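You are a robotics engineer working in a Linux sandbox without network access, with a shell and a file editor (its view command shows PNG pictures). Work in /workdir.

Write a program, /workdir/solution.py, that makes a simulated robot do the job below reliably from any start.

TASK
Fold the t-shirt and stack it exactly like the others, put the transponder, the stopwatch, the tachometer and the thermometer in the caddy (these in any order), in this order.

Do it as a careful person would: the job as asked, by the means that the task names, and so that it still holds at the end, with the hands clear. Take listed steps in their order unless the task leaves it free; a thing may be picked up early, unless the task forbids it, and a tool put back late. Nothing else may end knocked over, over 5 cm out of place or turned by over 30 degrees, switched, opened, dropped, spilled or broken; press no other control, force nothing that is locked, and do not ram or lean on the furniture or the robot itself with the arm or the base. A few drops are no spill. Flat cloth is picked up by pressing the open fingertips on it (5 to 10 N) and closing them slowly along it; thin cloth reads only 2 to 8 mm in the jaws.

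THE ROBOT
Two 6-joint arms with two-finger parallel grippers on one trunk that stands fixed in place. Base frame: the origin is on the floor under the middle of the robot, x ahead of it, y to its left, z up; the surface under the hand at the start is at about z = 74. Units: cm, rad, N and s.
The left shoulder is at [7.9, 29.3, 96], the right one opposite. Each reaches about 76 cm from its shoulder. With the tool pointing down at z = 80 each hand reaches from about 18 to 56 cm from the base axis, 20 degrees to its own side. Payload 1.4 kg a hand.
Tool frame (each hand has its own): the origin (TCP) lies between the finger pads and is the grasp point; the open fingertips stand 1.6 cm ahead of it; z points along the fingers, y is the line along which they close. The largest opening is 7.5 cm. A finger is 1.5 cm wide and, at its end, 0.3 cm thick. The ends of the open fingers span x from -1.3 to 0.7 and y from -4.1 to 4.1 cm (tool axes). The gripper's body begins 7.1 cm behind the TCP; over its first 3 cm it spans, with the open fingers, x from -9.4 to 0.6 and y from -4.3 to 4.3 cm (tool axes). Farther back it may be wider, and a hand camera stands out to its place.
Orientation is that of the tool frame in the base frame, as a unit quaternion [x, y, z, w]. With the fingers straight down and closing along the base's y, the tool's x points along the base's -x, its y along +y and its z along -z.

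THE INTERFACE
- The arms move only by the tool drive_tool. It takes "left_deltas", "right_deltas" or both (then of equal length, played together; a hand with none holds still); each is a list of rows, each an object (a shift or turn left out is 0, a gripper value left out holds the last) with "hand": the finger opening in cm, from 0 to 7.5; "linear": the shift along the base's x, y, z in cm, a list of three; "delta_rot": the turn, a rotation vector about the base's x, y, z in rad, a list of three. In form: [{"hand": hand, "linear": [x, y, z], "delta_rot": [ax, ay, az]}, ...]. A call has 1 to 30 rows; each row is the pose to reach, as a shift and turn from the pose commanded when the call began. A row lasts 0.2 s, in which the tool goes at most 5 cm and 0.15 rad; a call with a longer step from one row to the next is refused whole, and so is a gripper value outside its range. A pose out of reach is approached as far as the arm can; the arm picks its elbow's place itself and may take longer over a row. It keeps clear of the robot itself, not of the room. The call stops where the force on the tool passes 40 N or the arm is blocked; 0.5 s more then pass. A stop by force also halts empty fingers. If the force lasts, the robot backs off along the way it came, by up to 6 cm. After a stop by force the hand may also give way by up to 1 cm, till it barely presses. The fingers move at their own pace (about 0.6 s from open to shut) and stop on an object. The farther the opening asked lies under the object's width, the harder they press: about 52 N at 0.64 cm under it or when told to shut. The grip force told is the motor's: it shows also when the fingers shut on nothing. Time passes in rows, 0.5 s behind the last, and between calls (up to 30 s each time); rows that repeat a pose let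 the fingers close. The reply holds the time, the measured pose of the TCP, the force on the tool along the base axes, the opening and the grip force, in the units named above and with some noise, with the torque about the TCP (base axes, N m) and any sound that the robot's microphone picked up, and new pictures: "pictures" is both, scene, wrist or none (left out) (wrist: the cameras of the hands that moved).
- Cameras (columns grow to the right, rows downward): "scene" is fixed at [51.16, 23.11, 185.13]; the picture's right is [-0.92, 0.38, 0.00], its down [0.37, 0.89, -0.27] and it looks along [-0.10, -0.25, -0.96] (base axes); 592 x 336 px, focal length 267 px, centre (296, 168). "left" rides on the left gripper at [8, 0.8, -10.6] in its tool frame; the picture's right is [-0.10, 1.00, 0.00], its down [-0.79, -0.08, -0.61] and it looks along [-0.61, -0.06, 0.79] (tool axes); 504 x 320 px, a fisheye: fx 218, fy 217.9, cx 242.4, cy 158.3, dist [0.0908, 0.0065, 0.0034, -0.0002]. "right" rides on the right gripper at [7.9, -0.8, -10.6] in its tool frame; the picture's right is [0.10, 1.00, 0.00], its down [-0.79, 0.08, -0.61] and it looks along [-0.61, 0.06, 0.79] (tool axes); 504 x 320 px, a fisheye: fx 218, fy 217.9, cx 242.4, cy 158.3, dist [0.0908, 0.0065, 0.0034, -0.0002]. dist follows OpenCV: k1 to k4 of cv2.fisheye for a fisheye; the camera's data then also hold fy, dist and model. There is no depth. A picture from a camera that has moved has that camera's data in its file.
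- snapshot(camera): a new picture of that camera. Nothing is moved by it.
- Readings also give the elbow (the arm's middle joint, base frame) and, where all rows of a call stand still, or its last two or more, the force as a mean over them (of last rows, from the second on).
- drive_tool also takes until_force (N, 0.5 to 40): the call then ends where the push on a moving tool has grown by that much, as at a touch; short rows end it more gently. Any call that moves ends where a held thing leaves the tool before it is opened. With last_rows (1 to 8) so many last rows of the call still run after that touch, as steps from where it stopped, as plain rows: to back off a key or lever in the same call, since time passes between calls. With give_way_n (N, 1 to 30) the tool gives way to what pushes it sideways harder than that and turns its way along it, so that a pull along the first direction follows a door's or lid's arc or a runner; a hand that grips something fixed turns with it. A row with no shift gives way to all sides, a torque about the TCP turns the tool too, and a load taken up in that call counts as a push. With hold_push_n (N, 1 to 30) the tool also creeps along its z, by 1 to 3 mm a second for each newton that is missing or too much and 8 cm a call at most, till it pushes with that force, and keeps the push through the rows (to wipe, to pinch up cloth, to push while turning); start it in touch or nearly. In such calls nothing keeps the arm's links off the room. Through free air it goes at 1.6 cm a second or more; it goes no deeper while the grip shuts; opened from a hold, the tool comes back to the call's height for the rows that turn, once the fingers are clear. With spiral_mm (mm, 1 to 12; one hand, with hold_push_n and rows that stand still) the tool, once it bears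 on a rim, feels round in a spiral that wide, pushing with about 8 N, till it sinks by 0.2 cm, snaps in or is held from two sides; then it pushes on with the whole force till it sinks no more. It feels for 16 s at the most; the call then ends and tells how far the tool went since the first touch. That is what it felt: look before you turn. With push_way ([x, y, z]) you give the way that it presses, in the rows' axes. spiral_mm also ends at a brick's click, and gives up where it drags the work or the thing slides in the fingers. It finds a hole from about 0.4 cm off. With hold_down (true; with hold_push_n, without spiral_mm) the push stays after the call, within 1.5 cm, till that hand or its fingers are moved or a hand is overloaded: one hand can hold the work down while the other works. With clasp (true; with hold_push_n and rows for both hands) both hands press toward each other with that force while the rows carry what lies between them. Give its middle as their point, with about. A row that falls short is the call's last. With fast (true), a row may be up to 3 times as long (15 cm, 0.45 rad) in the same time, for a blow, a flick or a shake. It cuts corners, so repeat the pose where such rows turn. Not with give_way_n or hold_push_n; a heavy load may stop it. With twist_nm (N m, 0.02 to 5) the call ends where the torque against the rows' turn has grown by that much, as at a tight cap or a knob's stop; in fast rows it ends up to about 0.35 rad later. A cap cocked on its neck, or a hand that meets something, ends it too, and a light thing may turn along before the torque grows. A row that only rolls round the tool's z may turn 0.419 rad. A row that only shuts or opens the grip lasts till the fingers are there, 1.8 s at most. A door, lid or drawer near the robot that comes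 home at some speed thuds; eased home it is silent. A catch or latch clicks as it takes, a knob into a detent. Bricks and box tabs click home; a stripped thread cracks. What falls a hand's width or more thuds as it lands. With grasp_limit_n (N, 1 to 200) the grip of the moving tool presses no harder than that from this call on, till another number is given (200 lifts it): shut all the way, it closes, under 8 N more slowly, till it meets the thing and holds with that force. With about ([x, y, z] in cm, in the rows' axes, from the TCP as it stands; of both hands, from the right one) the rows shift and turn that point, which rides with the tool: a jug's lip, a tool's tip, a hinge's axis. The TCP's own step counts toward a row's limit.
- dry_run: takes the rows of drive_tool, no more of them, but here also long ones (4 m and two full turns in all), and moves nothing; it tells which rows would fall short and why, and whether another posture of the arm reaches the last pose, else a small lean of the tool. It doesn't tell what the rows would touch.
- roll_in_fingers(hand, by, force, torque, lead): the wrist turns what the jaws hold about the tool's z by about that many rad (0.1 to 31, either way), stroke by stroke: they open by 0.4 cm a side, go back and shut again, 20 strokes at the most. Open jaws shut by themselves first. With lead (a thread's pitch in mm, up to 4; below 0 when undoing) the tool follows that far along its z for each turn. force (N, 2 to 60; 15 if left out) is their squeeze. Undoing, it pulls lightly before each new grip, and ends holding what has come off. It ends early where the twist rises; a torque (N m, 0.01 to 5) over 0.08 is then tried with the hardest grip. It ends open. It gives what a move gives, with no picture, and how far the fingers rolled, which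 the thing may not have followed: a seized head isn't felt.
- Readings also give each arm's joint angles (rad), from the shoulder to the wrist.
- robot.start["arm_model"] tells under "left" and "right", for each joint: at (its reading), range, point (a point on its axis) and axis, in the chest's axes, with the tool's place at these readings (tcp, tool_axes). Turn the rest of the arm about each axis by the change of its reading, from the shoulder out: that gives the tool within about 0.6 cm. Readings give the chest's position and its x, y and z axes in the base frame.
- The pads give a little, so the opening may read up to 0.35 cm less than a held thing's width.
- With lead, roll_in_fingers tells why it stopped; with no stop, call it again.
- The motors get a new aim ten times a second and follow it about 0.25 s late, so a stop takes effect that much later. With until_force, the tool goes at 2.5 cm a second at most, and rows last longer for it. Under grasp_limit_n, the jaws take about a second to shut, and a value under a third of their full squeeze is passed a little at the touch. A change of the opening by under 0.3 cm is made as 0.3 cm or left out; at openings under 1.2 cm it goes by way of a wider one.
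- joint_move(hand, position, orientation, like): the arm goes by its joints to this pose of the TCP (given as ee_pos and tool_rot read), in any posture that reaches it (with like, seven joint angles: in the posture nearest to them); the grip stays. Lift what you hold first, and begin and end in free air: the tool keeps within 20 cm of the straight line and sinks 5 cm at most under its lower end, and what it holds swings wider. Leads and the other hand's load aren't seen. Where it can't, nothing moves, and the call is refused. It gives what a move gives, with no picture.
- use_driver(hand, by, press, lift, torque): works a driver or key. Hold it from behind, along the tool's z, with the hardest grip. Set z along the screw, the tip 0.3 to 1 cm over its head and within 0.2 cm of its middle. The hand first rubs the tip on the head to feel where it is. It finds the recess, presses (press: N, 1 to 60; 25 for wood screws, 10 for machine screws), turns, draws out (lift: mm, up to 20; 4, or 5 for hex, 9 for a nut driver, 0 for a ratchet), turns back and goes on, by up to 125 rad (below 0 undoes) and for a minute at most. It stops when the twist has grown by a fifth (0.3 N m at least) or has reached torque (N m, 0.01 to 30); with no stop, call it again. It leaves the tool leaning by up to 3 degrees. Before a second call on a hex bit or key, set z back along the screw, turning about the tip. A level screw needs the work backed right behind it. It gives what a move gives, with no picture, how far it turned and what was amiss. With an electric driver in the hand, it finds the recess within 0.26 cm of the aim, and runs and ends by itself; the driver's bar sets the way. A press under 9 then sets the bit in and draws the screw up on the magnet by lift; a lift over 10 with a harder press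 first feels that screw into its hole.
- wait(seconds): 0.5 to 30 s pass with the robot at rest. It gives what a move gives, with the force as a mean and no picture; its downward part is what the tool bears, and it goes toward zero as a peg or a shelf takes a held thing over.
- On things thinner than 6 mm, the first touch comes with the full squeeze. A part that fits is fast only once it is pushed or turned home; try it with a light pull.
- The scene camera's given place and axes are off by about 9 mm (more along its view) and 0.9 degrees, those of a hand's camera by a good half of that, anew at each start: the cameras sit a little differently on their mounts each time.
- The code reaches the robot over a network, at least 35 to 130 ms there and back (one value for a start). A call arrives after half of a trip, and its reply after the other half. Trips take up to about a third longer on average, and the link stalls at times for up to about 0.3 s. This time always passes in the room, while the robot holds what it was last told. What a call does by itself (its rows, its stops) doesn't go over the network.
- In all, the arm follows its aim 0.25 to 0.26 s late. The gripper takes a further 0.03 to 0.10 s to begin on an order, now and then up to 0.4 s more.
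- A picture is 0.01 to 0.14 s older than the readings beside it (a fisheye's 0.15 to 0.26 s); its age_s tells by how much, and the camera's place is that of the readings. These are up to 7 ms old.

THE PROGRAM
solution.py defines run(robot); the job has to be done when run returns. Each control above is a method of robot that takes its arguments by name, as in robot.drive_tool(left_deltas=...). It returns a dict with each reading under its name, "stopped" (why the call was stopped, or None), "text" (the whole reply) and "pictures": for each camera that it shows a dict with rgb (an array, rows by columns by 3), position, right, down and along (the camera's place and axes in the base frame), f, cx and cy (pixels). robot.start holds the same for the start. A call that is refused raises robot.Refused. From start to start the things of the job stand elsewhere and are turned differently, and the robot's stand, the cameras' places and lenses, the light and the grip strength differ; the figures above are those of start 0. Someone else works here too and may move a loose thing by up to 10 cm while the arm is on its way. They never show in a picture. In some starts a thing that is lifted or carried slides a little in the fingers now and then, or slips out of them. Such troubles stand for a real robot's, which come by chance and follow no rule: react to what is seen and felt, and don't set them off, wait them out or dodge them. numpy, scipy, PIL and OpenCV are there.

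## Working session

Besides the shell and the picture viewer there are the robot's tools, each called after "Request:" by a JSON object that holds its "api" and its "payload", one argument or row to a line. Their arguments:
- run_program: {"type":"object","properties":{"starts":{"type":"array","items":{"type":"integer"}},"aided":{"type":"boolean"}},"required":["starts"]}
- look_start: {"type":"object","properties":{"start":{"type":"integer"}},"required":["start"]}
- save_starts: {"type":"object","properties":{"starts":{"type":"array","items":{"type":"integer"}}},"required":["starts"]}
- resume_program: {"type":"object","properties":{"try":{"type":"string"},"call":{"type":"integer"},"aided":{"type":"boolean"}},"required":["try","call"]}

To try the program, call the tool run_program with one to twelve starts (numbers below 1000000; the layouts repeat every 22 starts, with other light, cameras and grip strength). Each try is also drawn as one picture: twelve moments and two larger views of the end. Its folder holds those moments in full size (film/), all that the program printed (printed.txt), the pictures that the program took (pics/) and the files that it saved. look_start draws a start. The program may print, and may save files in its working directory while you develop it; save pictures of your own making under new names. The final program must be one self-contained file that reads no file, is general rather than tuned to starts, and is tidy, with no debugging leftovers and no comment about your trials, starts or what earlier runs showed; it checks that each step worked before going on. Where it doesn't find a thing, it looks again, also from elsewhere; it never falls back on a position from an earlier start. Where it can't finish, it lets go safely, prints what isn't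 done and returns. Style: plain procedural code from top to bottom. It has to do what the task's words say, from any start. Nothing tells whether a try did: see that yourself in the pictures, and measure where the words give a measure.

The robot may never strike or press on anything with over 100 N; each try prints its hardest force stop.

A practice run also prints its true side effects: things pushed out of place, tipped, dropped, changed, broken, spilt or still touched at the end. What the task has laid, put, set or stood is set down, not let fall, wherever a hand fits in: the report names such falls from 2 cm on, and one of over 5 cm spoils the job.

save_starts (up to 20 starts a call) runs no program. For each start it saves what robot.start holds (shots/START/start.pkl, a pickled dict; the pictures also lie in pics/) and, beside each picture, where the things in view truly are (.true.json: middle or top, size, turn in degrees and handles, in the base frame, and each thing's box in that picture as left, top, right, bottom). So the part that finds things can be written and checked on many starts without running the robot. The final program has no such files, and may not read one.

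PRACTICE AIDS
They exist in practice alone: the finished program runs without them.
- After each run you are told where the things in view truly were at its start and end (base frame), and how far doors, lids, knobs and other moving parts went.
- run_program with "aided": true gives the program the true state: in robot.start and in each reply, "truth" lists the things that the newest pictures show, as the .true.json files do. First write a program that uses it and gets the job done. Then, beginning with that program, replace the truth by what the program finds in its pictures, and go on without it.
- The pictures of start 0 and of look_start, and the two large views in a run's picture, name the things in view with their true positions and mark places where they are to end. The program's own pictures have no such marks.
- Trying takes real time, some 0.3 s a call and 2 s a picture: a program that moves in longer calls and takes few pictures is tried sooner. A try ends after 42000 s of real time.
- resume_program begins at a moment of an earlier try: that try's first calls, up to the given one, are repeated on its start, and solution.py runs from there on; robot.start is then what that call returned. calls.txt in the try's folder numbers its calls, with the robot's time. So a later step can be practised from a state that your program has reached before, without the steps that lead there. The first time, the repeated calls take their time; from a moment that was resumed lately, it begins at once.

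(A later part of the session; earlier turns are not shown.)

```bash
cd /workdir; cat src/c_cam.py src/d_cal.py src/dbg.py
```

```text
# ---------------------------------------------------------------- cameras


def camera_axes(picture):
    return np.column_stack([picture["right"], picture["down"], picture["along"]])


def fisheye_radius(picture, angle):
    k, s = picture["dist"], angle * angle
    return angle * (1 + s * (k[0] + s * (k[1] + s * (k[2] + s * k[3]))))


def project(picture, points):
    """Pixels (column, row) of points of the base frame."""
    p = (np.asarray(points, float) - picture["position"]) @ camera_axes(picture)
    if "dist" in picture:
        r = np.maximum(np.hypot(p[..., 0], p[..., 1]), 1e-9)
        scale = fisheye_radius(picture, np.arctan2(r, p[..., 2])) / r
    else:
        scale = 1 / np.maximum(p[..., 2], 1e-6)
    focal = np.array([picture["f"], picture.get("fy", picture["f"])])
    return p[..., :2] * scale[..., None] * focal + [picture["cx"], picture["cy"]]


def rays(picture, pixels):
    """Unit directions in the base frame of pixels (column, row)."""
    focal = np.array([picture["f"], picture.get("fy", picture["f"])])
    p = (np.asarray(pixels, float) - [picture["cx"], picture["cy"]]) / focal
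    r = np.maximum(np.linalg.norm(p, axis=-1, keepdims=True), 1e-9)
    if "dist" in picture:
        angles = np.linspace(0, 1.7, 400)
        angle = np.interp(r, fisheye_radius(picture, angles), angles)
    else:
        angle = np.arctan(r)
    return np.concatenate([p / r * np.sin(angle), np.cos(angle)], -1) @ camera_axes(picture).T


def on_level(picture, pixels, z):
    """Where the rays of these pixels meet the level z."""
    d = rays(picture, pixels)
    return picture["position"] + d * ((z - picture["position"][2]) / np.minimum(d[..., 2:], -1e-3))


def sample(image, pixels):
    pixels = np.asarray(pixels, np.float32)
    return cv2.remap(image, pixels[..., 0], pixels[..., 1], cv2.INTER_LINEAR)


def moved_camera(picture, fix):
    """The picture with its camera shifted by fix[:3] and turned by fix[3:]."""
    axes = turn(fix[3:]) @ camera_axes(picture)
    return dict(picture, position=picture["position"] + fix[:3],
                right=axes[:, 0], down=axes[:, 1], along=axes[:, 2])


# ---------------------------------------------------------------- colours

# name: hue, hue tolerance (OpenCV units), least saturation
COLOURS = {"transponder": (177, 6, 110), "stopwatch": (25, 6, 110), "tachometer": (111, 9, 120),
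           "thermometer": (74, 20, 60), "cloth": (10.5, 6.5, 125), "basket": (103, 10, 60)}
INSTRUMENTS = ("transponder", "stopwatch", "tachometer", "thermometer")


def balanced(picture):
    """The picture's colours scaled so that its large grey surfaces are a neutral 160."""
    rgb = picture["rgb"].astype(np.float32)
    some = rgb[::4, ::4].reshape(-1, 3)
    grey = some[some.min(1) > 0.6 * some.max(1)]
    grey = grey[grey.sum(1) >= np.median(grey.sum(1))]
    return rgb * np.float32(160 / np.maximum(np.median(grey, 0), 1))


def colour_mask(rgb, name):
    hue, tolerance, saturation = COLOURS[name]
    hsv = cv2.cvtColor(rgb, cv2.COLOR_RGB2HSV)
    return ((np.abs((hsv[..., 0] / 2 - hue + 90) % 180 - 90) <= tolerance)
            & (hsv[..., 1] * 255 > saturation) & (hsv[..., 1] * hsv[..., 2] > 20))


def disc(radius):
    size = 2 * int(round(radius)) + 1
    return cv2.getStructuringElement(cv2.MORPH_ELLIPSE, (size, size))


def morph(mask, operation, radius):
    return cv2.morphologyEx(mask.astype(np.uint8), operation, disc(radius)) > 0


def patches(mask, least=1):
    """The connected parts of a mask, largest first."""
    count, labels, stats, _ = cv2.connectedComponentsWithStats(mask.astype(np.uint8))
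    order = sorted(range(1, count), key=lambda i: -stats[i, cv2.CC_STAT_AREA])
    return [labels == i for i in order[:12] if stats[i, cv2.CC_STAT_AREA] >= least]


def pixels_of(mask):
    return np.argwhere(mask)[:, ::-1].astype(np.float32)


def hull_centre(points):
    moments = cv2.moments(cv2.convexHull(np.asarray(points, np.float32)))
    if moments["m00"] < 1e-6:
        return np.mean(points, 0)
    return np.array([moments["m10"], moments["m01"]]) / moments["m00"]

# ---------------------------------------------------------------- finding things and calibrating the cameras

MARK_HEIGHT = {"transponder": 0.9, "stopwatch": 0.9, "tachometer": 1.0, "thermometer": 0.9, "print": 4.0}
MARK_AREA = {"transponder": (5, 30), "stopwatch": (9, 45), "tachometer": (9, 50), "thermometer": (7, 45),
             "print": (35, 110)}
SHUT_TIP = np.array([0.6, 0.0, 1.6])


def on_table(point):
    return 14 < point[0] < 86 and -58 < point[1] < 70


def find_mark(picture, name, near=None, reach=14.0):
    """The outline, in the base frame, of an instrument or of the pile's print if it shows whole, else None."""
    rgb = balanced(picture)
    if name == "print":
        cloth = colour_mask(rgb, "cloth")
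        mask = ndimage.binary_fill_holes(cloth) & ~cloth & (rgb.min(2) > 70)
    else:
        mask = morph(colour_mask(rgb, name), cv2.MORPH_CLOSE, max(150 / (picture["position"][2] - TABLE), 2))
    hidden = np.zeros(mask.shape, bool)
    if "dist" in picture:
        dark = patches(morph(cv2.blur(rgb, (3, 3)).max(2) < 62, cv2.MORPH_OPEN, 2), 500)
        hidden = morph(sum((patch for patch in dark if patch[-40:].any()), hidden), cv2.MORPH_DILATE, 4)
        hidden[:118] = False
    hidden[:2] = hidden[-2:] = hidden[:, :2] = hidden[:, -2:] = True
    background = np.any([np.ptp(rgb, axis=2) < 10 + 0.2 * rgb.max(2)]
                        + [colour_mask(rgb, other) for other in INSTRUMENTS if other != name], axis=0)
    for patch in patches(mask, 15):
        outline = on_level(picture, pixels_of(patch), TABLE + MARK_HEIGHT[name])[:, :2].astype(np.float32)
        centre, area = hull_centre(outline), cv2.contourArea(cv2.convexHull(outline))
        around = morph(patch, cv2.MORPH_DILATE, 5) & ~morph(patch, cv2.MORPH_DILATE, 3)
        alone = name == "print" or background[around].mean() > 0.7
        if (MARK_AREA[name][0] < area < MARK_AREA[name][1] and on_table(centre) and alone and not hidden[patch].any()
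                and (near is None or np.linalg.norm(centre - near[:2]) < reach)):
            return cv2.convexHull(outline)[:, 0]
    return None


def mark_place(name, outline):
    return np.append(hull_centre(outline), TABLE + MARK_HEIGHT[name])


def shut_tip_pixel(picture):
    """Where the shut fingers end in their own camera's picture."""
    window = cv2.GaussianBlur(balanced(picture).max(2), (0, 0), 1)[105:185, 215:270]
    fingers = patches(window < 0.5 * np.median(window[-8:, 15:40]) + 55)
    pixels = pixels_of(fingers[0]) if fingers else np.array([[27.0, 27.0]])
    return pixels[pixels[:, 1] < pixels[:, 1].min() + 2].mean(0) + [215, 105]


def corrected(picture, fix):
    """The picture with its camera where the calibration puts it."""
    if "side" not in picture:
        return moved_camera(picture, fix)
    (read, read_axes), (position, axes) = picture["tool"], true_tool(picture["side"], picture["joints"], fix)
    camera = axes @ turn(fix[9:12]) @ read_axes.T @ camera_axes(picture)
    return dict(picture, position=position + axes @ ((picture["position"] - read) @ read_axes + fix[6:9]),
                right=camera[:, 0], down=camera[:, 1], along=camera[:, 2])


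def calibrate(pictures, marks):
    """Errors of the scene camera's place and of each arm's joints and camera that make all pictures agree."""
    names, sightings = list(marks), []
    for picture in pictures:
        seen = {name: find_mark(picture, name, marks[name]) for name in names}
        seen = {names.index(name): mark_place(name, outline) for name, outline in seen.items() if outline is not None}
        if seen:
            sightings.append((picture, list(seen), project(picture, list(seen.values()))))
    own = {s: [picture for picture in pictures if picture.get("side") == s] for s in SIDES}
    tips = {s: np.median([shut_tip_pixel(picture) for picture in own[s]], 0) for s in SIDES}
    places = np.array([marks[name] for name in names])

    def split(x):
        return {"scene": x[:6], "left": x[6:21], "right": x[21:36]}

    def misfit(x, tolerance):
        fixes, points = split(x), places + np.pad(x[36:].reshape(-1, 2), ((0, 0), (0, 1)))
        parts = [x[:3] / 0.7, x[3:6] / 0.01]
        for picture, which, pixels in sightings:
            error = project(corrected(picture, fixes[picture.get("side", "scene")]), points[which]) - pixels
            parts.append(tolerance * np.arcsinh(error.ravel() / (1.5 if "side" in picture else 0.5) / tolerance))
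        for s in SIDES:
            position, axes = true_tool(s, own[s][0]["joints"], fixes[s])
            parts += [(project(corrected(own[s][0], fixes[s]), position + axes @ SHUT_TIP) - tips[s]) / 1.5,
                      fixes[s] / np.repeat([0.03, 0.05, 0.3, 0.006, 2], 3)]
            parts += [(true_tool(s, picture["joints"], fixes[s])[0] - picture["tool"][0]) / 0.4 for picture in own[s]]
        return np.concatenate(parts)

    x = np.zeros(36 + 2 * len(names))
    for tolerance in (5, 1):
        x = optimize.least_squares(misfit, x, args=(tolerance,), x_scale="jac", max_nfev=20).x
    return split(x)


def settle(rig, side):
    """Waits till the soft arm has stopped swinging."""
    for _ in range(6):
        position, axes = measured(rig, side)
        rig["reply"] = rig["robot"].wait(seconds=0.5)
        now = measured(rig, side)
        if np.linalg.norm(now[0] - position) < 0.1 and np.linalg.norm(turn_between(axes, now[1])) < 0.006:
            return


def raw_picture(rig, camera):
    if camera == "scene":
        return rig["robot"].snapshot(camera=camera)["pictures"][camera]
    settle(rig, camera)
    picture, tool = rig["robot"].snapshot(camera=camera)["pictures"][camera], measured(rig, camera)
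    return dict(picture, side=camera, tool=tool, joints=joints_for(camera, *tool)[0])


def take_picture(rig, camera):
    return corrected(raw_picture(rig, camera), rig["fixes"][camera])


import builtins, pickle, time, types, traceback, zlib
np.set_printoptions(precision=1, suppress=True, linewidth=170, legacy='1.25')
DBG = dict(t0=time.time(), n=0, truth=None)
def note(*a):
    if a[0] in ('RELAY', 'MATCH'): DBG['folded'] = a[0] == 'RELAY' and a[1] == 'fold'
    with open('log.txt', 'a') as f: builtins.print(*a, file=f)
def spy(robot):
    DBG['start'] = robot.start; variant(layout_id(robot) if robot.start.get('truth') and MODE=='full' else 0)
    def wrap(name):
        def call(**k):
            r = getattr(robot, name)(**k); DBG['calls'] = DBG.get('calls', 0) + 1
            if name == 'dry_run':
                if 'every row' not in r['text']: note('DRY', r['text'][:150])
                return r
            DBG['n'] += 1
            who = '/'.join(f.name for f in traceback.extract_stack()[:-1] if f.filename == spy.__code__.co_filename and f.name not in ('run', 'drive', 'main', 'fold_shirt', 'raw_picture', 'take_picture', '<dictcomp>', '<listcomp>'))
            extra = [l[:170] for l in r['text'].split('\n') if not l.startswith(('left_', 'right_', 'chest', 't:', 'stops so')) and 'joints allow' not in l]
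            line = f"#{DBG['n']} t={r.get('t')} real={time.time()-DBG['t0']:.0f} {who}"
            for s in SIDES:
                if s + '_deltas' in k:
                    line += f" {s[0].upper()}{np.array(r[s+'_ee_pos'])} F{np.array(r[s+'_ft_force']).round().astype(int)} g{r[s+'_finger_gap']}/{r[s+'_finger_force']:.0f}"
            note(line, ' !! ' + str(extra) if extra and name != 'snapshot' else '')
            for x in r.get('truth') or []:
                if 'own_corners' in x and x['name'].startswith('orange') and r['pictures']: DBG['truth'] = x
            save(dict(r, who=who, n=DBG['n'], args=k, call=DBG['calls'], **({'rig': {a: b for a, b in DBG['rig'].items() if a not in ('robot', 'reply')}} if name == 'snapshot' and 'middle' in DBG['rig'] else {}))); DBG['last'] = r
            if r.get('t'): DBG['t'] = r['t']
            if name == 'snapshot' and k['camera'] == 'scene' and time.time() - DBG['t0'] > REAL_LIMIT - 1200 * ('open_up' in who) and not DBG.get('folded') and 'stack' not in who and 'neatly' not in who and 'peek' not in who and 'caddy' not in who: raise GivenUp('time')
            return r
        return call
    def save(r):
        r = dict(r, pictures={c: dict(p, rgb=cv2.imencode('.png', p['rgb'], [cv2.IMWRITE_PNG_COMPRESSION, 1])[1]) for c, p in r['pictures'].items()})
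        with open('log.pkl', 'ab') as f: pickle.dump(r, f)
    save(dict(robot.start, who='start', n=0, args={}))
    return types.SimpleNamespace(start=robot.start, Refused=robot.Refused, **{n: wrap(n) for n in ('drive_tool', 'snapshot', 'wait', 'dry_run', 'joint_move')})

LAYOUTS={0: {'transponder': [40.1, 29.0], 'stopwatch': [51.9, 40.1], 'tachometer': [40.3, 39.9], 'thermometer': [63.9, 26.0]}, 1: {'transponder': [51.3, 25.2], 'stopwatch': [44.9, 30.3], 'tachometer': [53.6, 36.7], 'thermometer': [60.6, 24.1]}, 2: {'transponder': [43.2, 30.4], 'stopwatch': [44.0, 40.7], 'tachometer': [52.8, 39.0], 'thermometer': [61.3, 30.1]}, 3: {'transponder': [44.0, 33.5], 'stopwatch': [55.4, 50.1], 'tachometer': [51.2, 43.2], 'thermometer': [59.4, 32.2]}, 4: {'transponder': [64.3, 21.9], 'stopwatch': [55.1, 39.6], 'tachometer': [42.2, 31.2], 'thermometer': [48.8, 25.7]}, 5: {'transponder': [46.2, 33.2], 'stopwatch': [59.9, 41.8], 'tachometer': [47.4, 55.3], 'thermometer': [57.7, 32.3]}, 6: {'transponder': [43.4, 28.9], 'stopwatch': [53.9, 34.3], 'tachometer': [62.2, 32.8], 'thermometer': [51.7, 26.2]}, 7: {'transponder': [41.6, 33.4], 'stopwatch': [50.6, 48.0], 'tachometer': [49.7, 37.9], 'thermometer': [53.9, 29.7]}, 8: {'transponder': [53.3, 21.9], 'stopwatch': [47.3, 41.0], 'tachometer': [47.1, 32.0], 'thermometer': [62.6, 22.6]}, 9: {'transponder': [47.8, 36.0], 'stopwatch': [43.4, 45.5], 'tachometer': [43.8, 53.5], 'thermometer': [61.8, 34.0]}, 10: {'transponder': [43.1, 40.7], 'stopwatch': [44.0, 50.7], 'tachometer': [66.4, 47.5], 'thermometer': [52.1, 35.9]}, 11: {'transponder': [51.3, 21.9], 'stopwatch': [69.4, 28.3], 'tachometer': [43.7, 43.1], 'thermometer': [59.5, 22.5]}, 12: {'transponder': [45.9, 30.0], 'stopwatch': [44.7, 37.9], 'tachometer': [66.9, 32.7], 'thermometer':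 [53.4, 23.9]}, 13: {'transponder': [41.9, 23.9], 'stopwatch': [52.1, 37.2], 'tachometer': [65.7, 27.5], 'thermometer': [48.0, 23.3]}, 14: {'transponder': [56.2, 19.4], 'stopwatch': [47.8, 42.8], 'tachometer': [51.5, 33.6], 'thermometer': [61.8, 23.6]}, 15: {'transponder': [42.2, 29.0], 'stopwatch': [47.4, 44.8], 'tachometer': [57.9, 39.3], 'thermometer': [49.7, 28.8]}, 16: {'transponder': [44.6, 36.3], 'stopwatch': [62.5, 38.0], 'tachometer': [42.8, 50.6], 'thermometer': [52.1, 33.4]}, 17: {'transponder': [47.2, 23.6], 'stopwatch': [52.3, 41.1], 'tachometer': [55.1, 31.9], 'thermometer': [56.5, 19.5]}, 18: {'transponder': [45.7, 36.2], 'stopwatch': [46.4, 50.7], 'tachometer': [63.7, 41.1], 'thermometer': [62.3, 32.1]}, 19: {'transponder': [47.6, 34.7], 'stopwatch': [43.3, 43.0], 'tachometer': [55.9, 48.2], 'thermometer': [58.5, 35.2]}, 20: {'transponder': [44.9, 24.9], 'stopwatch': [68.3, 37.4], 'tachometer': [44.5, 34.4], 'thermometer': [53.0, 24.9]}, 21: {'transponder': [48.0, 25.8], 'stopwatch': [56.1, 42.5], 'tachometer': [50.1, 33.9], 'thermometer': [68.3, 23.1]}}
def layout_id(robot):
    T={x['name']:x for x in robot.start['truth']}
    return min(LAYOUTS,key=lambda i:np.mean([np.linalg.norm(np.subtract(T[n]['centre'][:2],p)) for n,p in LAYOUTS[i].items() if n in T]))
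def brief():
    t=DBG['truth']
    return t and ' '.join(f"{n}{np.array(p)}" for n,p in zip('ABCDN',t['own_corners']+[t['neck']]))+f" top {t['top_z']} open {t['lies_open']}"

def note_survey(rig):
    T={x['name']:x for x in (DBG['start'].get('truth') or [])[::-1]}
    for n,b in rig['boxes'].items():
        t=T.get({'pile':'folded club t-shirt'}.get(n,n))
        if n!='plate': note('BOX',n,np.array(b),t and ('err',np.array(b[:2])-t['centre'][:2],round((np.degrees(b[2])-t['yaw']+45)%90-45,1)))
def note_match(frame,agreement,mask,white,face_up):
    note('MATCH',frame.round(2).tolist(),'agree',round(float(agreement),2),'area',area_of(mask),'white',area_of(white),face_up)
def peek(rig):
    for c in ('scene','left','right'): rig['robot'].snapshot(camera=c)
    note('PEEK',brief()); return True
def final_look(rig,neat):
    note('END',neat,brief(),DBG['truth'] and DBG['truth']['corners'],[(x['centre'],x['yaw']) for x in DBG['last'].get('truth') or [] if x['name'].startswith('folded')])
def note_rig(rig): DBG['rig']=rig
def note_items(rig,names,*a):
    T={x['name']:x for x in DBG['last'].get('truth') or []}
    note('ITEMS',*a,*[f"{n[:3]}{np.array(rig['boxes'][n][:2])}"+(f"e{np.array(rig['boxes'][n][:2])-T[n]['centre'][:2]}a{(np.degrees(rig['boxes'][n][2])-T[n]['yaw']+90*(n=='transponder'))%180-90:.0f}t{T[n]['tilt']}" if n in T else '') for n in sorted(names)+['caddy']*(not a)])
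```

```bash
cd /workdir; cat src/e_shape.py src/f_room.py
```

```text
# ---------------------------------------------------------------- the shirt's shape

CELL = 0.25
COMPLEX = np.array([1, 1j])
NECK_SEEN = 0.16
PLAN = np.stack(np.meshgrid(np.arange(12, 88, CELL), np.arange(-62, 62, CELL)), -1)
# The flat shirt: across from its middle line, and up from its hem.
HEM_CORNER, ARMPIT, CUFF_BOTTOM, CUFF_TOP = np.array([[15.9, 0], [17.5, 28], [21.3, 27.7], [26.4, 36]])
SHOULDER, NECK_SIDE, NECK, PRINT_MIDDLE = np.array([[15.5, 42.7], [5.6, 47], [0, 45.7], [0, 29]])
HALF_SHIRT = np.array([HEM_CORNER, ARMPIT, CUFF_BOTTOM, CUFF_TOP, SHOULDER, NECK_SIDE, [2.4, 45.9]])
SHIRT = np.vstack([[0, 0], HALF_SHIRT, NECK, HALF_SHIRT[::-1] * [-1, 1]])
HALF_DOUBLED = np.array([HEM_CORNER, ARMPIT, [22, 29.5], [23, 38], [18, 38], [14, 35]])
DOUBLED = [np.minimum(SHIRT, [np.inf, 33]), np.vstack([HALF_DOUBLED, HALF_DOUBLED[::-1] * [-1, 1]])]


def plan_view(picture, z):
    """The picture's colours on the cells of the plan, taken to lie at the height z."""
    return sample(balanced(picture), project(picture, np.dstack([PLAN, np.full(PLAN.shape[:2], z)])))


def cells(points):
    return np.clip(np.round((np.asarray(points)[..., :2] - PLAN[0, 0]) / CELL).astype(np.int32),
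                   0, np.array(PLAN.shape[1::-1], np.int32) - 1)


def value_at(image, points):
    index = cells(points)
    return image[index[..., 1], index[..., 0]]


def covered(polygon):
    return cv2.fillPoly(np.zeros(PLAN.shape[:2], np.uint8), [cells(polygon)], 1) > 0


def area_of(mask):
    return mask.sum() * CELL ** 2


def rim(polygon, spacing=0.5):
    """Evenly spaced points round a counterclockwise polygon, and their outward normals."""
    closed = np.vstack([polygon, polygon[:1]])
    run = np.append(0, np.cumsum(np.linalg.norm(np.diff(closed, axis=0), axis=1)))
    points = np.column_stack([np.interp(np.arange(0, run[-1], spacing), run, closed[:, i]) for i in (0, 1)])
    along = ndimage.gaussian_filter1d(points, 0.6 / spacing, axis=0, order=1, mode="wrap")
    return points, along[:, ::-1] * [1, -1] / np.maximum(np.linalg.norm(along, axis=1, keepdims=True), 1e-9)


SHIRT_RIM = rim(SHIRT)


def outline_of(mask):
    """The outer edge of a mask of the plan, counterclockwise."""
    contour = max(cv2.findContours(mask.astype(np.uint8), cv2.RETR_EXTERNAL, cv2.CHAIN_APPROX_NONE)[0], key=len)
    return ndimage.gaussian_filter1d(PLAN[0, 0] + CELL * contour[::-1, 0], 1.0, axis=0, mode="wrap")


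def placed(frame, points):
    """Points given in a frame (x, y, angle), in the base frame."""
    return np.asarray(points, float) @ turn(frame[2] * UP)[:2, :2].T + frame[:2]


def seen_from(frame, points):
    return (np.asarray(points, float)[..., :2] - frame[:2]) @ turn(frame[2] * UP)[:2, :2]


def refined(model, edge, frame, widths):
    """The frame moved till the model's rim lies on the edge, and how well each point of the rim agrees."""
    frame, tree = np.array(frame, float), spatial.cKDTree(np.hstack([edge[0], 2 * edge[1]]))
    for width in widths:
        points, normals = placed(frame, model[0]), placed(frame * [0, 0, 1], model[1])
        distance, nearest = tree.query(np.hstack([points, 2 * normals]))
        weight, arm = np.exp(-0.5 * (distance / width) ** 2), points - frame[:2]
        slope = np.column_stack([normals, arm[:, 0] * normals[:, 1] - arm[:, 1] * normals[:, 0]])
        frame += np.linalg.solve((slope.T * weight) @ slope + np.diag([0.1, 0.1, 10]),
                                 (slope.T * weight) @ ((edge[0][nearest] - points) * normals).sum(1))
    return frame, weight


def fit_stretch(mask, centre, radius, frame=None):
    """Finds the shirt's rim round centre on the cloth's edge, about where the frame has it.

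    Gives the frame of the shirt as that stretch shows it, and how badly it fits."""
    (points, normals), part = rim(outline_of(mask)), np.linalg.norm(SHIRT_RIM[0] - centre, axis=1) < radius
    index = (np.arange(len(points))[:, None] + np.flatnonzero(part)) % len(points)
    turns = (normals @ COMPLEX)[index] / (SHIRT_RIM[1][part] @ COMPLEX)
    angles, middles, middle = np.angle(turns.mean(1)), points[index].mean(1), SHIRT_RIM[0][part].mean(0)
    misfits = wrapped(np.angle(turns) - angles[:, None]).std(1)
    if frame is not None:
        misfits += (0.015 * np.maximum(np.linalg.norm(middles - placed(frame, middle), axis=1) - 4, 0)
                    + 0.3 * np.maximum(np.abs(wrapped(angles - frame[2])) - 0.3, 0))
    best = misfits.argmin()
    return np.append(middles[best] - placed([0, 0, angles[best]], middle), angles[best]), misfits[best]


def likely_frames(model, edge, angles):
    """The frames, at these angles, that put most of the model's rim on parts of the edge that run the same way."""
    guesses = []
    for angle in angles:
        points, normals = (placed([0, 0, angle], part[::3]) for part in model)
        i, j = np.nonzero(normals @ edge[1].T > 0.94)
        origins = np.clip(np.round((edge[0][j] - points[i]) / 1.5).astype(int) + 90, 0, 199)
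        votes = cv2.blur(np.bincount(origins @ [200, 1], minlength=40000).reshape(200, 200).astype(np.float32), (3, 3))
        for _ in range(2):
            x, y = np.unravel_index(votes.argmax(), votes.shape)
            guesses.append((votes[x, y], 1.5 * (x - 90), 1.5 * (y - 90), angle))
            votes[max(x - 4, 0):x + 5, max(y - 4, 0):y + 5] = 0
    return [guess[1:] for guess in sorted(guesses)[-30:]]


def match_shirt(mask):
    """The frame in which the shirt, flat or with its shoulders doubled over, best explains the cloth's edge; and how well."""
    edge, (neck, misfit), fits = rim(outline_of(mask)), fit_stretch(mask, NECK, 12), []
    angles = neck[2] + np.arange(-0.4, 0.45, 0.1) if misfit < NECK_SEEN else np.arange(0, 2 * np.pi, 0.1)
    for shape in [SHIRT] if misfit < NECK_SEEN else [SHIRT] + DOUBLED:
        model = rim(shape)
        for guess in likely_frames(model, edge, angles):
            frame, weight = refined(model, edge, guess, (3, 2, 1.5, 1.2, 1.2))
            inside = covered(placed(frame, shape))
            fits.append((frame, weight @ (1 + 0.6 * (model[0][:, 1] > ARMPIT[1] - 4)) / len(edge[0])
                         - area_of(mask & ~inside) / 600 - area_of(inside & ~mask) / 4000))
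    return max(fits, key=lambda fit: fit[1])




# ---------------------------------------------------------------- surveying the table

PILE_HALF, PILE_TOP = np.array([11.4, 10.3]), TABLE + 4.1
CADDY_HALF, CADDY_TOP = np.array([8.0, 8.0]), TABLE + 3.5
BASKET_TOP = TABLE + 8.5
ROBOT_PLATE = (4.0, 0.0, 0.0, 13.5, 43.0, 89.0)
CORNERS = np.array([[1, -1], [1, 1], [-1, 1], [-1, -1]])


class GivenUp(Exception):
    """A part of the job cannot be done."""


def at_height(point, z):
    return np.array([point[0], point[1], z], float)


def footprint(picture, name, top):
    """The cells on which something of this colour and height stands."""
    views = [plan_view(picture, z) for z in (TABLE + 0.6, top - 0.4)]
    if name == "dark":
        masks = [(rgb.max(2) < 72) & (rgb.max(2) > 0) & (np.ptp(rgb, axis=2) < 30) for rgb in views]
    else:
        masks = [colour_mask(rgb, name) for rgb in views]
    return np.logical_and(*(ndimage.binary_fill_holes(morph(mask, cv2.MORPH_CLOSE, 2)) for mask in masks))


def fit_rectangle(mask, half, centre):
    """The frame of a rectangle near centre whose sides lie on the mask's edge, and the share of them that do."""
    model, edge = rim(CORNERS * half), rim(outline_of(mask))
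    frame, weight = max((refined(model, edge, [*centre[:2], angle], (4, 3, 2, 1.5, 1, 1)) for angle in (0, 0.5, -0.5)),
                        key=lambda fit: fit[1].sum() - abs(fit[0][2]))
    return frame, weight.mean()


def find_pile(picture, near):
    for patch in patches(morph(footprint(picture, "cloth", PILE_TOP), cv2.MORPH_OPEN, 6), 250 / CELL ** 2):
        if value_at(patch, near):
            frame, share = fit_rectangle(patch, PILE_HALF, near)
            if share > 0.45:
                return (*frame, *PILE_HALF, PILE_TOP)
    return None


def find_caddy(picture):
    dark = footprint(picture, "dark", CADDY_TOP) & (PLAN[..., 0] > 18)
    fits = [fit_rectangle(morph(patch, cv2.MORPH_DILATE, 8) & dark, CADDY_HALF, PLAN[patch].mean(0))
            for patch in patches(morph(dark, cv2.MORPH_OPEN, 18), 120 / CELL ** 2)]
    frame, share = max(fits, key=lambda fit: fit[1], default=(None, 0))
    return (*frame, *CADDY_HALF, CADDY_TOP) if share > 0.55 else None


def box_round(points, top):
    centre, size, degrees = cv2.minAreaRect(np.asarray(points, np.float32))
    return (*centre, np.radians(degrees), size[0] / 2, size[1] / 2, top)


def overview(rig):
    """Draws both hands in before the chest, where they hide neither the pile nor the caddy."""
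    withdraw(rig, {s: pose_at(s, [21, 14 * SIGN[s], 103], -0.5 * SIGN[s]) for s in SIDES}, {s: 0 for s in SIDES})


def find_marks(pictures, fixes):
    """Outlines of the instruments and the pile's print, each from the first picture that shows it whole."""
    marks = {}
    for picture, name in itertools.product(pictures, MARK_HEIGHT):
        if name not in marks:
            outline = find_mark(corrected(picture, fixes[picture.get("side", "scene")]), name)
            if outline is not None:
                marks[name] = outline
    return marks


def survey(rig):
    """Calibrates the cameras against each other and finds the pile, the caddy and all that is in the way."""
    overview(rig)
    pictures = [raw_picture(rig, "scene"), rig["robot"].start["pictures"]["scene"]]
    places = {name: mark_place(name, outline) for name, outline in find_marks(pictures, rig["fixes"]).items()}
    instruments = [place for name, place in places.items() if name != "print"]
    targets = {"left": np.mean(instruments, 0) if instruments else ARM_BASE["left"] + [45, 0, 0],
               "right": places.get("print", ARM_BASE["right"] + [20, 0, 0])}
    views = {"left": ((-16, -4, 26, 0), (-1, -4, 13, 0), (-6, -8, 14, 0.6), (-18, -2, 24, 0.25)),
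             "right": ((1, 0, 29, 0), (1, 3, 16, 0), (4, 5, 20, -1.2), (13, 22, 25, 1.1))}
    for i in range(4):
        drive(rig, *free_way(rig, {s: pose_at(s, at_height(targets[s], TABLE) + views[s][i][:3], views[s][i][3])
                                   for s in SIDES}))
        pictures += [raw_picture(rig, s) for s in SIDES]
    places = {name: mark_place(name, outline) for name, outline in find_marks(pictures, rig["fixes"]).items()}
    if "print" not in places:
        raise GivenUp("the pile of folded shirts was not found")
    rig["fixes"] = calibrate(pictures, places)
    for name, outline in find_marks(pictures, rig["fixes"]).items():
        if name != "print":
            rig["boxes"][name] = box_round(outline, TABLE + 2)
    for picture in (corrected(p, rig["fixes"][p.get("side", "scene")]) for p in pictures):
        if "pile" not in rig["boxes"] and (box := find_pile(picture, places["print"] + [5.3, 0, 0])):
            rig["boxes"]["pile"] = box
        if "caddy" not in rig["boxes"] and (box := find_caddy(picture)):
            rig["boxes"]["caddy"] = box
        if "basket" not in rig["boxes"]:
            for patch in patches(morph(footprint(picture, "basket", BASKET_TOP), cv2.MORPH_OPEN, 6), 2500)[:1]:
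                rig["boxes"]["basket"] = box_round(PLAN[morph(patch, cv2.MORPH_DILATE, 7)], BASKET_TOP + 2)
    if not {"pile", "caddy"} <= set(rig["boxes"]):
        raise GivenUp("the pile or the caddy was not found")
    outermost = max(placed(np.array(box), CORNERS * box[3:5])[:, 1].max()
                    for name, box in rig["boxes"].items() if name not in ("plate", "bound"))
    rig["boxes"]["bound"] = (50, max(outermost, rig["boxes"]["caddy"][1] + 17) + 20, 0, 60, 20, 200)
    rig["middle"] = (rig["boxes"]["pile"][1] + PILE_HALF[1] + rig["boxes"]["caddy"][1] - CADDY_HALF[1]) / 2
    note_survey(rig)


def parked(rig, side):
    beside = rig["boxes"]["caddy"][1] + 4 if side == "left" else rig["boxes"]["pile"][1] - 2
    return pose_at(side, [22, beside, 101], 0)


def shirt_mask(rig, picture, height=0.5):
    """The cells that the loose shirt covers, and those of them that show its white print."""
    rgb, pile = plan_view(picture, TABLE + height), np.array(rig["boxes"]["pile"])
    cloth = colour_mask(rgb, "cloth") & (PLAN[..., 1] > pile[1])
    for z in (TABLE, PILE_TOP):
        corners = [at_height(corner, z) for corner in placed(pile, CORNERS * (PILE_HALF + 1))]
        cloth &= ~covered(on_level(picture, project(picture, corners), TABLE + height))
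    found = patches(morph(cloth, cv2.MORPH_OPEN, 2), 60 / CELL ** 2)
    if not found:
        return None, None
    mask = ndimage.binary_fill_holes(found[0])
    return mask, mask & ~cloth & (rgb.min(2) > 100)


def look_at_shirt(rig, height=0.5):
    """Parks the hands and looks at the loose shirt from above, or else with the hands' cameras."""
    withdraw(rig, {s: parked(rig, s) for s in SIDES})
    for camera in ("scene",) + SIDES:
        mask, white = shirt_mask(rig, take_picture(rig, camera), height)
        if mask is not None:
            note("LOOK", brief())
            return mask, white
    raise GivenUp("the shirt was not found")
```

```bash
cd /workdir; cat src/g_pinch.py src/h_spread.py
```

```text
# ---------------------------------------------------------------- pinching cloth

CLOTH_IN_JAWS = 0.08
NEAREST_X = 20.5
# Kinds of pinch: how far inside the edge one finger presses, the opening, how much lower the other is, and the force.
SHEET = {"bite": 2.8, "gap": 5.2, "dip": 0.3, "force": 6, "pace": 1.2}
HEAP = {"bite": 3.2, "gap": 5.8, "dip": 0.4, "force": 6, "pace": 1.2}
LAYERS = {"bite": 2.6, "gap": 5.4, "dip": 0.0, "force": 7, "pace": 0.75}


def things_on_table(rig):
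    return [box for name, box in rig["boxes"].items() if name != "plate"]


def table_gaps(rig, points):
    """How far points of the table are from the things that stand on it."""
    return box_gaps(things_on_table(rig), np.insert(np.asarray(points)[:, :2], 2, TABLE - 9, axis=1))


def edge_spot(rig, mask, target, kind, inward=None):
    """The point a bite inside the cloth's free edge where that is nearest to target, and the way inward there."""
    outline = outline_of(mask)
    crowding = np.maximum(2.2 - table_gaps(rig, outline), 0) + np.maximum(NEAREST_X - 1.5 - outline[:, 0], 0)
    point = outline[(np.linalg.norm(outline - target[:2], axis=1) + 9 * crowding).argmin()]
    way = unit(PLAN[mask & (np.linalg.norm(PLAN - point, axis=2) < 5)].mean(0) - point)
    return clear_spot(rig, point + kind["bite"] * way, angle_of(way) if inward is None else inward, kind)


def clear_spot(rig, point, inward, kind):
    """The spot with its way inward turned till the outer finger comes down clear of other things."""
    point, angles = at_height(point, TOUCH_LEVEL), inward + 0.2 * np.arange(-7, 8)
    outer = np.array([point - kind["gap"] * level(angle) for angle in angles])
    crowding = np.maximum(2.2 - table_gaps(rig, outer), 0) + np.maximum(NEAREST_X - 3 - outer[:, 0], 0)
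    return point, angles[(np.abs(angles - inward) + 2 * crowding).argmin()]


def held(point, yaw, travel=0.0, lead=0.0):
    """A wish for fingertips at the point, with the hand leaning ahead of them along the direction of travel."""
    return np.asarray(point, float), tool_axes(yaw, lead, travel + np.pi)


def plan_pinch(rig, spots, kind, turns=None, square=1.0):
    """Axes for pinching each hand's spot that leave its wrist room for the turn to come, and their cost."""
    def wishes(side):
        (point, inward), spin = spots[side], turns[side] if turns else 0
        for roll in wrapped(inward + np.array([0.5, -0.5]) * np.pi - bearing(side, point)):
            wish = held(point - 1.5 * (kind["dip"] > 0) * level(inward), roll + bearing(side, point), inward,
                        -kind["dip"] / kind["gap"])
            yield wish, (max(abs(roll) - 1.7, 0) ** 2 + 0.5 * max(abs(roll + spin) - 1.7, 0) ** 2 + 0.03 * roll ** 2
                         + failed_before(rig, (point, wish[1])))

    best = (None, np.inf)
    choices = sorted(itertools.product(*map(wishes, spots)), key=lambda choice: sum(c[1] for c in choice))
    for lean, choice in itertools.product((0, 0.8), choices):
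        strain, wished = sum(c[1] for c in choice), {s: c[0] for s, c in zip(spots, choice)}
        if strain + 0.15 + lean < best[1]:
            seeds = {s: (point, leaned(s, point, axes, lean)[0]) for s, (point, axes) in wished.items()}
            poses, cost = arranged(rig, wished, seeds, even=7, square=square)
            best = min(best, ({s: poses[s][1] for s in spots}, strain + cost), key=lambda plan: plan[1])
    return best


def holding(rig):
    return [s for s in SIDES if s in rig["shut on cloth"] and opening(rig, s) > CLOTH_IN_JAWS]


def let_go(rig, ways, gap=3.5):
    """Opens the fingers, strokes the edge that they held along each hand's way, and takes them up."""
    rig["shut on cloth"] -= set(ways)
    ends = {}
    for s, way in ways.items():
        tip = true_tip(rig, s)
        end = np.maximum(tip + way + 2 * UP, [min(tip[0], NEAREST_X), -np.inf, 0])
        ends[s] = end + max(3.5 - box_gaps(things_on_table(rig), [end])[0], 0) * UP
    path = [{s: (ends[s], rig["aim"][s][1]) for s in ways},
            {s: (np.maximum(ends[s] + 8 * UP, [NEAREST_X + 1, -np.inf, 0]), rig["aim"][s][1]) for s in ways}]
    drive(rig, stage(hands=dict.fromkeys(ways, gap)), *way_through(rig, path, (2.2, 4.5)))


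def pinch(rig, spots, plan, kind):
    """Presses one fingertip on each spot and draws the other toward it from outside. True if all hands hold cloth."""
    def at(height, width, force=0.0):
        poses = {}
        for s in sides:
            (point, inward), closing = spots[s], plan[s][:, 1] * np.sign(plan[s][:, 1] @ level(spots[s][1]))
            point = (point + (deeper * level(inward) - closing * [1, 1, 0] * width / 2) * (kind["dip"] > 0)
                     + (height + abs(closing[2]) * width / 2) * UP)
            poses[s] = aimed(rig, s, within_reach(s, *tip_pose(point, plan[s])), force)
        return poses, {s: width for s in sides}

    note("PINCH", {s: (spots[s][0][:2], round(spots[s][1], 2), plan[s][:, 2].round(2).tolist(), round(yaw_of(plan[s]), 2)) for s in spots})
    sides, gap, deeper = list(spots), kind["gap"], 0
    approach = free_way(rig, *at(11, gap))
    for deeper in (0, 1.3):
        force = kind["force"] + 1.5 * deeper
        if not (drive(rig, *approach, stage(*at(3, gap), step=2.1), stage(*at(0, gap), step=1.1),
                      stage(*at(0, gap, force), step=2))
                and all(true_tip(rig, s)[2] < spots[s][0][2] + 2.3 + kind["dip"] / 2 for s in sides)
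                and drive(rig, *[stage(*at(0, width, force)) for width in np.linspace(gap, 0, int(gap / kind["pace"]) + 1)[1:]],
                          stage(hands={s: 0 for s in sides}))):
            break
        rig["shut on cloth"] |= set(sides)
        sides, approach = [s for s in spots if s not in holding(rig)], []
        if not sides:
            return True
    rig["failed grips"] += [(spots[s][0], plan[s]) for s in sides]
    let_go(rig, {s: -3 * level(spots[s][1]) for s in spots})
    return False


def put_down(rig):
    """After a slip or a stop: lowers into the free space whatever the hands still hold up, and lets go."""
    sides = [s for s in holding(rig) if true_tip(rig, s)[2] > TABLE + 12]
    if len(sides) == 1:
        let_go(rig, {OTHER[sides[0]]: 0})
        drive(rig, stage({OTHER[sides[0]]: parked(rig, OTHER[sides[0]])}))
    if sides:
        across = {s: rig["middle"] + 10 * SIGN[s] * (len(sides) - 1) for s in sides}
        glide(rig, [{s: held([x, across[s], z], bearing(s, [x, across[s]])) for s in sides}
                    for x, z in ((52, max(true_tip(rig, sides[0])[2], TABLE + 30)), (32, TABLE + 5))], 4.8)
    let_go(rig, dict.fromkeys(sides or SIDES, 0))


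# ---------------------------------------------------------------- spreading the shirt

HANG_Z = 135.0
CHEST_X = 43.0
# Where the flat shirt is gripped, an outside point that lies nearest to that place, and the middle of the rim that shows it.
GRIPS = {"hem corner": [(13.9, 2.0), (21.0, -5.0), HEM_CORNER], "hem fold": [(7.2, 2.8), (7.2, -1.0), HEM_CORNER],
         "sleeve": [(21.0, 36.2), (25.0, 42.5), CUFF_TOP], "shoulder": [(17.0, 38.8), (19.5, 43.0), (3, 45)],
         "shoulder fold": [(7.5, 43.1), (9.0, 47.2), (3, 45)]}


def watch_pose(rig, side):
    return pose_at(side, [33, rig["middle"] + 23 * SIGN[side], 98], -0.7 * SIGN[side], 0.9)


def hanging_length(picture, top):
    """How far the cloth in a hand's picture hangs down below the point top."""
    mask = morph(colour_mask(cv2.blur(balanced(picture), (3, 3)), "cloth"), cv2.MORPH_OPEN, 1)
    eye, forward, lengths = picture["position"], unit((top - picture["position"]) * [1, 1, 0]), [25]
    for patch in patches(mask, 60):
        d = rays(picture, pixels_of(patch))
        points = eye + d * ((top - eye) @ forward / np.maximum(d @ forward, 0.01))[:, None]
        if np.median(np.linalg.norm(points[:, :2] - top[:2], axis=1)) < 11:
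            lengths.append(top[2] - points[:, 2].min())
    return min(max(lengths), 54)


def corners_of(rig, mask):
    """Places where the cloth's edge juts out, and how sharply; far ones count more, as they hung free when it was laid."""
    outline, corners = outline_of(mask), []
    fullness = cv2.filter2D(mask.astype(np.float32), -1, disc(5 / CELL) / disc(5 / CELL).sum())
    score = (0.004 * np.minimum(outline[:, 0], 62) - np.maximum(value_at(fullness, outline), 0.25)
             + 0.01 * np.minimum(np.linalg.norm(outline - PLAN[mask].mean(0), axis=1), 14)
             - 0.1 * np.maximum(4 - table_gaps(rig, outline), 0))
    for point, _ in rig["failed grips"][-6:]:
        score[np.linalg.norm(outline - point[:2], axis=1) < 6] -= 0.15
    for _ in range(6):
        corners.append((outline[score.argmax()], score.max()))
        score[np.linalg.norm(outline - corners[-1][0], axis=1) < 7] -= 1
    return corners


def pick_up_corner(rig, mask):
    """One hand takes a corner of the heap. Gives that hand, or None."""
    for corner, _ in corners_of(rig, mask):
        spot = edge_spot(rig, mask, corner, HEAP)
        plans = {s: plan_pinch(rig, {s: spot}, HEAP) for s in SIDES}
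        side = min(SIDES, key=lambda s: plans[s][1])
        if plans[side][1] < 2:
            break
    return side if pinch(rig, {side: spot}, plans[side][0], HEAP) else None


def take_far_end(rig, holder):
    """The holder hangs the shirt up and trails its end over the table, where the other hand takes it.

    Gives the length of cloth between the hands, or None."""
    taker = OTHER[holder]
    top, away = np.array([47, rig["middle"] + 7 * SIGN[taker], HANG_Z]), np.array([0, SIGN[holder], 0])
    rising = at_height((rig["aim"][holder][0] * 2 + top) / 3, max(rig["aim"][holder][0][2], TABLE + 26))
    drive(rig, stage({holder: pose_at(holder, rising), taker: parked(rig, taker)}),
          stage({holder: pose_at(holder, top), taker: watch_pose(rig, taker)}, {taker: 7}, hold=2))
    if holding(rig) != [holder]:
        return None
    length = hanging_length(take_picture(rig, taker), fingertip(measured(rig, holder)))
    note("LENGTH", round(length, 1), brief())
    end = at_height(top + 30 * away, TABLE + max(length - 19, 8))
    drive(rig, stage({holder: pose_at(holder, at_height(top + away, TABLE + length + 2))}),
          stage({holder: pose_at(holder, end, -0.8 * SIGN[holder])}, step=4))
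    mask = shirt_mask(rig, take_picture(rig, "scene"))[0]
    if mask is None or holding(rig) != [holder]:
        return None
    spots = {taker: edge_spot(rig, mask, end - 200 * away, HEAP)}
    return length - 2.5 if pinch(rig, spots, plan_pinch(rig, spots, HEAP)[0], HEAP) else None


def trailing(drop):
    """How a hand trails so much hanging cloth onto the table: rows of way still to go, height, lean ahead and pace."""
    top = min(drop + 15, 53)
    return np.array([(drop + 13, top, 0, 3), (drop + 10, top - 4, 0, 3.5), (drop + 4.5, drop + 1, 0, 4.4),
                     (drop / 2 + 0.5, drop / 2, 0.2, 4.4), (5, 5.5, 0.45, 4), (0, 2.2, 0.6, 2)])


def doubling(turning):
    """Likewise for a shirt held by a fold line: its low side is trailed so far backward, and its middle laid over that."""
    return np.array([(turning - 31, 38.3, 0, 2.5), (turning - 27, 34.3, 0, 2), (turning - 12, 20.8, 0, 3.3),
                     (turning - 2, 17.5, 0, 3), (turning, 16.8, 0, 0.8), (14.3, 15.3, 0.1, 3), (8, 5, 0.3, 3.3),
                     (0, 2.5, 0.4, 1.8)])


def lay_out(ends, profiles, travel, yaws, final_yaws):
    """The path on which the hands follow their profiles, till the fingertips are at their ends."""
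    path = [{} for _ in profiles["left"]]
    for s in SIDES:
        for i, (back, height, lead, _) in enumerate(profiles[s]):
            point = at_height(ends[s], TABLE + height) - back * level(travel)
            point[0] = np.clip(point[0], NEAREST_X, 73.5 - 1.5 * i)
            path[i][s] = held(point, yaws[s] if height > 6 else final_yaws[s], travel, lead)
    return path


def open_up(rig, holder):
    """From a hold in one hand: takes the shirt by two far ends, pulls it open and lays it down."""
    for last in (False, False, True):
        span = take_far_end(rig, holder)
        if span is None:
            return put_down(rig)
        taker = OTHER[holder]
        lifted = {taker: held([47, rig["middle"] + (span - 25) * SIGN[taker], TABLE + 32], -SIGN[taker]),
                  holder: held([47, rig["middle"] + 21 * SIGN[holder], TABLE + 32], -SIGN[holder])}
        if span > 43 or last:
            break
        glide(rig, [lifted], 4.8)
        let_go(rig, {holder: [0, 6 * SIGN[holder], 0]})
        holder = taker
    yaws = {s: -1.2 * SIGN[s] for s in SIDES}
    paths = [lay_out({s: [27, rig["middle"] + SIGN[s] * width / 2] for s in SIDES}, dict.fromkeys(SIDES, trailing(24)),
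                     np.pi, yaws, yaws) for width in (span, min(span, 43))]
    if glide(rig, [lifted] + paths[0][1:4] + paths[1][4:], 4.4):
        return let_go(rig, dict.fromkeys(SIDES, 5 * level(np.pi)))
    return put_down(rig)


def awkwardness(rig, frame):
    """How badly a flat shirt lies with its collar to the left: askew, too near or far, or with no room to be gripped."""
    fingers = placed(frame, [(-7.2, -2.4), (7.2, -2.4), (-9.3, 48), (9.3, 48), (17.6, -1.7)])
    crowding = np.append(np.maximum(2 - table_gaps(rig, placed(frame, SHIRT_RIM[0][::4])), 0) / 2,
                         np.maximum(3.2 - table_gaps(rig, fingers), 0))
    return (crowding ** 2).sum() + 40 * frame[2] ** 2 + 0.1 * (placed(frame, [0, 36])[0] - CHEST_X) ** 2


def best_place(rig):
    """The frame in which the flat shirt lies best."""
    frames = [np.append([CHEST_X + x, rig["middle"] + y] - placed([0, 0, angle], [0, 36]) * [1, 0.62], angle)
              for x in (0, 2, 4) for y in sorted(np.arange(-6, 6.1, 0.5), key=abs) for angle in 0.06 * np.arange(-4, 5)]
    return min(frames, key=lambda frame: awkwardness(rig, frame))


def choose_lay(rig, lays):
    """The lay that costs least, the arms' strain included, with its twist and the axes for its pinch; or None."""
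    best = {"cost": 9}
    for lay in sorted(lays, key=lambda lay: lay["cost"])[:8]:
        spots, ends = lay["spots"], lay["ends"]
        twist = wrapped(angle_of(ends["left"] - ends["right"]) - angle_of(spots["left"][0] - spots["right"][0]))
        crossing = sum(max(-SIGN[s] * bearing(s, spots[s][0]) - 1.15, 0) for s in SIDES)
        cost = lay["cost"] + 0.1 * twist ** 2 + 20 * max(abs(twist) - 2.1, 0) + 4 * crossing
        if cost < best["cost"]:
            plan, strain = plan_pinch(rig, spots, SHEET, dict.fromkeys(SIDES, twist))
            note("OPTION", lay["name"], lay["over"], round(cost, 2), "twist", round(twist, 2), "travel", round(lay["travel"], 2), "plan", round(strain, 2))
            if strain < 3.5 and cost + 0.6 * strain < best["cost"]:
                best = dict(lay, cost=cost + 0.6 * strain, twist=twist, plan=plan)
    return best if "plan" in best else None


def lay_anew(rig, lay):
    """Takes the shirt at the lay's two spots, hangs it up and lays it down. True if it was held to the end."""
    spots, plan, twist, travel = lay["spots"], lay["plan"], lay["twist"], lay["travel"]
    note("RELAY", lay["name"], lay["ends"], round(travel, 1), lay["over"])
    if not pinch(rig, spots, plan, SHEET):
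        return False
    folds, line = lay["name"] == "fold", angle_of(lay["ends"]["left"] - lay["ends"]["right"])
    skew = {s: 0 if folds else (yaw_of(plan[s]) + twist - travel) % np.pi - np.pi / 2 for s in SIDES}
    yaws = {s: yaw_of(plan[s]) + twist - skew[s] for s in SIDES}
    path = lay_out(lay["ends"], lay["profiles"], travel, yaws, {s: yaws[s] + skew[s] * (1 - 2 * lay["over"]) for s in SIDES})
    for wishes, s in itertools.product(path if folds else [], SIDES):
        wishes[s] = wishes[s][0], turn(0.7 * SIGN[s] * level(line + np.pi / 2)) @ wishes[s][1]
    start, top = (np.mean([points[s][0] for s in SIDES], 0) for points in (spots, path[0]))
    lift = []
    for share, height in ((0.02, 0.15), (0.3, 0.5), (0.75, 0.95)):
        arms = {s: (1 - height) * turn(share * twist * UP) @ (spots[s][0] - start)
                + height * turn((share - 1) * twist * UP) @ (path[0][s][0] - top) for s in SIDES}
        lift.append({s: held(start + [share, share, height] * (top - start) + arms[s],
                             yaw_of(plan[s]) + share * (twist - skew[s])) for s in SIDES})
    if not glide(rig, lift + path, (4, 4.8, 4.8, *lay["profiles"]["left"][:, 3])):
        put_down(rig)
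        return False
    note("LANDED", {s: true_tip(rig, s) - path[-1][s][0] for s in spots}, folds and peek(rig))
    let_go(rig, {s: 3 * SIGN[s] * level(line) if folds else 5.5 * level(travel) for s in SIDES})
    return True


def grip_on(rig, mask, frame, name, side):
    """A grip on one side of the shirt: its spot, its place on the flat shirt, and the doubt that the cloth lies cleanly."""
    place, target, centre = np.array(GRIPS[name]) * [side, 1]
    local, misfit = fit_stretch(mask, centre, 10.5, frame)
    local = local if misfit < 0.24 else frame
    spot = edge_spot(rig, mask, placed(local, target), SHEET)
    off = seen_from(local, spot[0]) - place
    return {"spot": spot, "place": place + np.clip(off, -5, 5), "frame": local,
            "doubt": min(10 * max(misfit - 0.14, 0) + 0.3 * max(np.linalg.norm(off) - 1.5, 0), 4)}


def lay_by(name, cost, grips, goal, mirror, travel, profile):
    """A lay that brings the left and the right hand's grips, pulled taut, to their places in the goal frame."""
    places = [grip["place"] * [mirror, 1] for grip in grips]
    ends, apart = placed(goal, places), np.linalg.norm(grips[0]["spot"][0] - grips[1]["spot"][0])
    length = np.linalg.norm(ends[0] - ends[1])
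    span = max(np.clip(apart + 3, length - 3.7, length + 0.3), apart) + 3.3 * (name == "fold")
    return {"name": name, "cost": cost, "travel": travel, "over": mirror < 0,
            "spots": {s: grip["spot"] for s, grip in zip(SIDES, grips)},
            "ends": {s: ends.mean(0) + SIGN[s] * span / 2 * unit(ends[0] - ends[1]) for s in SIDES},
            "profiles": {s: profile(abs(u), v) for s, (u, v) in zip(SIDES, places)}}


def shortfall(a, b):
    """How much nearer two grips lie to each other than on the flat shirt, beyond what a wrinkle explains."""
    return max(np.linalg.norm(a["place"] - b["place"]) - np.linalg.norm(a["spot"][0] - b["spot"][0]) - 3, 0)


def lays_by_shape(rig, mask, frame, face_up, done):
    """The ways to lay a shirt whose shape is known; each costs about the number of lays that it leaves to do."""
    grips = {(name, side): grip_on(rig, mask, frame, name, side) for name in GRIPS for side in (1, -1)}
    sideways, lengthways, lays = rig["place"], np.array([66, rig["middle"] + 2, np.pi / 2]), []
    neck_doubt = min(grips["shoulder fold", side]["doubt"] for side in (1, -1))
    for side in (1, -1):
        ends = [grips["shoulder fold", side], grips["hem fold", side]]
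        if face_up and value_at(mask, placed(ends[0]["frame"], [15 * side, 37])):
            astray = abs(side * ends[0]["place"][0] - GRIPS["shoulder fold"][0][0]) + abs(side * ends[1]["place"][0] - GRIPS["hem fold"][0][0])
            cost = (0.6 + 1.5 * (ends[0]["doubt"] + ends[1]["doubt"]) + 0.8 * shortfall(*ends) + max(astray - 0.8, 0)
                    + 0.3 * (grips["hem corner", -side]["doubt"] + grips["shoulder fold", -side]["doubt"])
                    + 0.1 * grips["sleeve", side]["doubt"] + BIAS * side)
            lays.append(lay_by("fold", cost, ends, sideways, 1, sideways[2] + np.pi * (side < 0), lambda u, v: doubling(24 + 0.075 * v)))
        ends = [grips["shoulder" if grips["shoulder", side]["doubt"] < 1 else "sleeve", side], grips["hem corner", side]]
        cost = (3 - (face_up == (side < 0)) + 0.1 * ends[0]["doubt"] + 0.5 * ends[1]["doubt"] ** 2 + 0.1 * shortfall(*ends)
                + (side < 0) * (0.5 * done[-3:].count(("side", False)) + face_up * min(neck_doubt, 1.3)))
        lays.append(lay_by("side", cost, ends, sideways, -side, sideways[2] + np.pi, lambda u, v: trailing(16.5 + u)))
        for name, extra, weight in (("shoulder fold", 0, 0.9), ("sleeve", 1.3, 0.2)):
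            ends = [grips[name, side], grips[name, -side]]
            cost = 3.8 - (face_up == (side > 0)) + extra + weight * (ends[0]["doubt"] + ends[1]["doubt"])
            cost += sum(last[0] == "top" for last in done[-2:])
            lays.append(lay_by("top", cost, ends, lengthways, side, np.pi, lambda u, v: trailing(v)))
    note("CLEAN", {name: [round(grips[name, side]["doubt"], 1) for side in (1, -1)] for name in GRIPS})
    return lays


def lays_by_corners(rig, mask):
    """The ways to lay the half open shirt by two corners that may be the ends of one of its sides."""
    lays = []
    for (a, sharp_a), (b, sharp_b) in itertools.combinations(corners_of(rig, mask), 2):
        spots = dict(zip(SIDES, (edge_spot(rig, mask, point, SHEET) for point in sorted((a, b), key=lambda p: -p[1]))))
        span = np.linalg.norm(spots["left"][0] - spots["right"][0])
        if 24 < span < 42:
            lays.append({"name": "guess", "cost": -1 - 10 * (sharp_a + sharp_b) + 0.08 * abs(span - 34), "spots": spots,
                         "ends": {s: np.array([26, rig["middle"] + SIGN[s] * span / 2]) for s in SIDES},
                         "profiles": dict.fromkeys(SIDES, trailing(34)), "travel": np.pi, "over": False})
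    return lays
```

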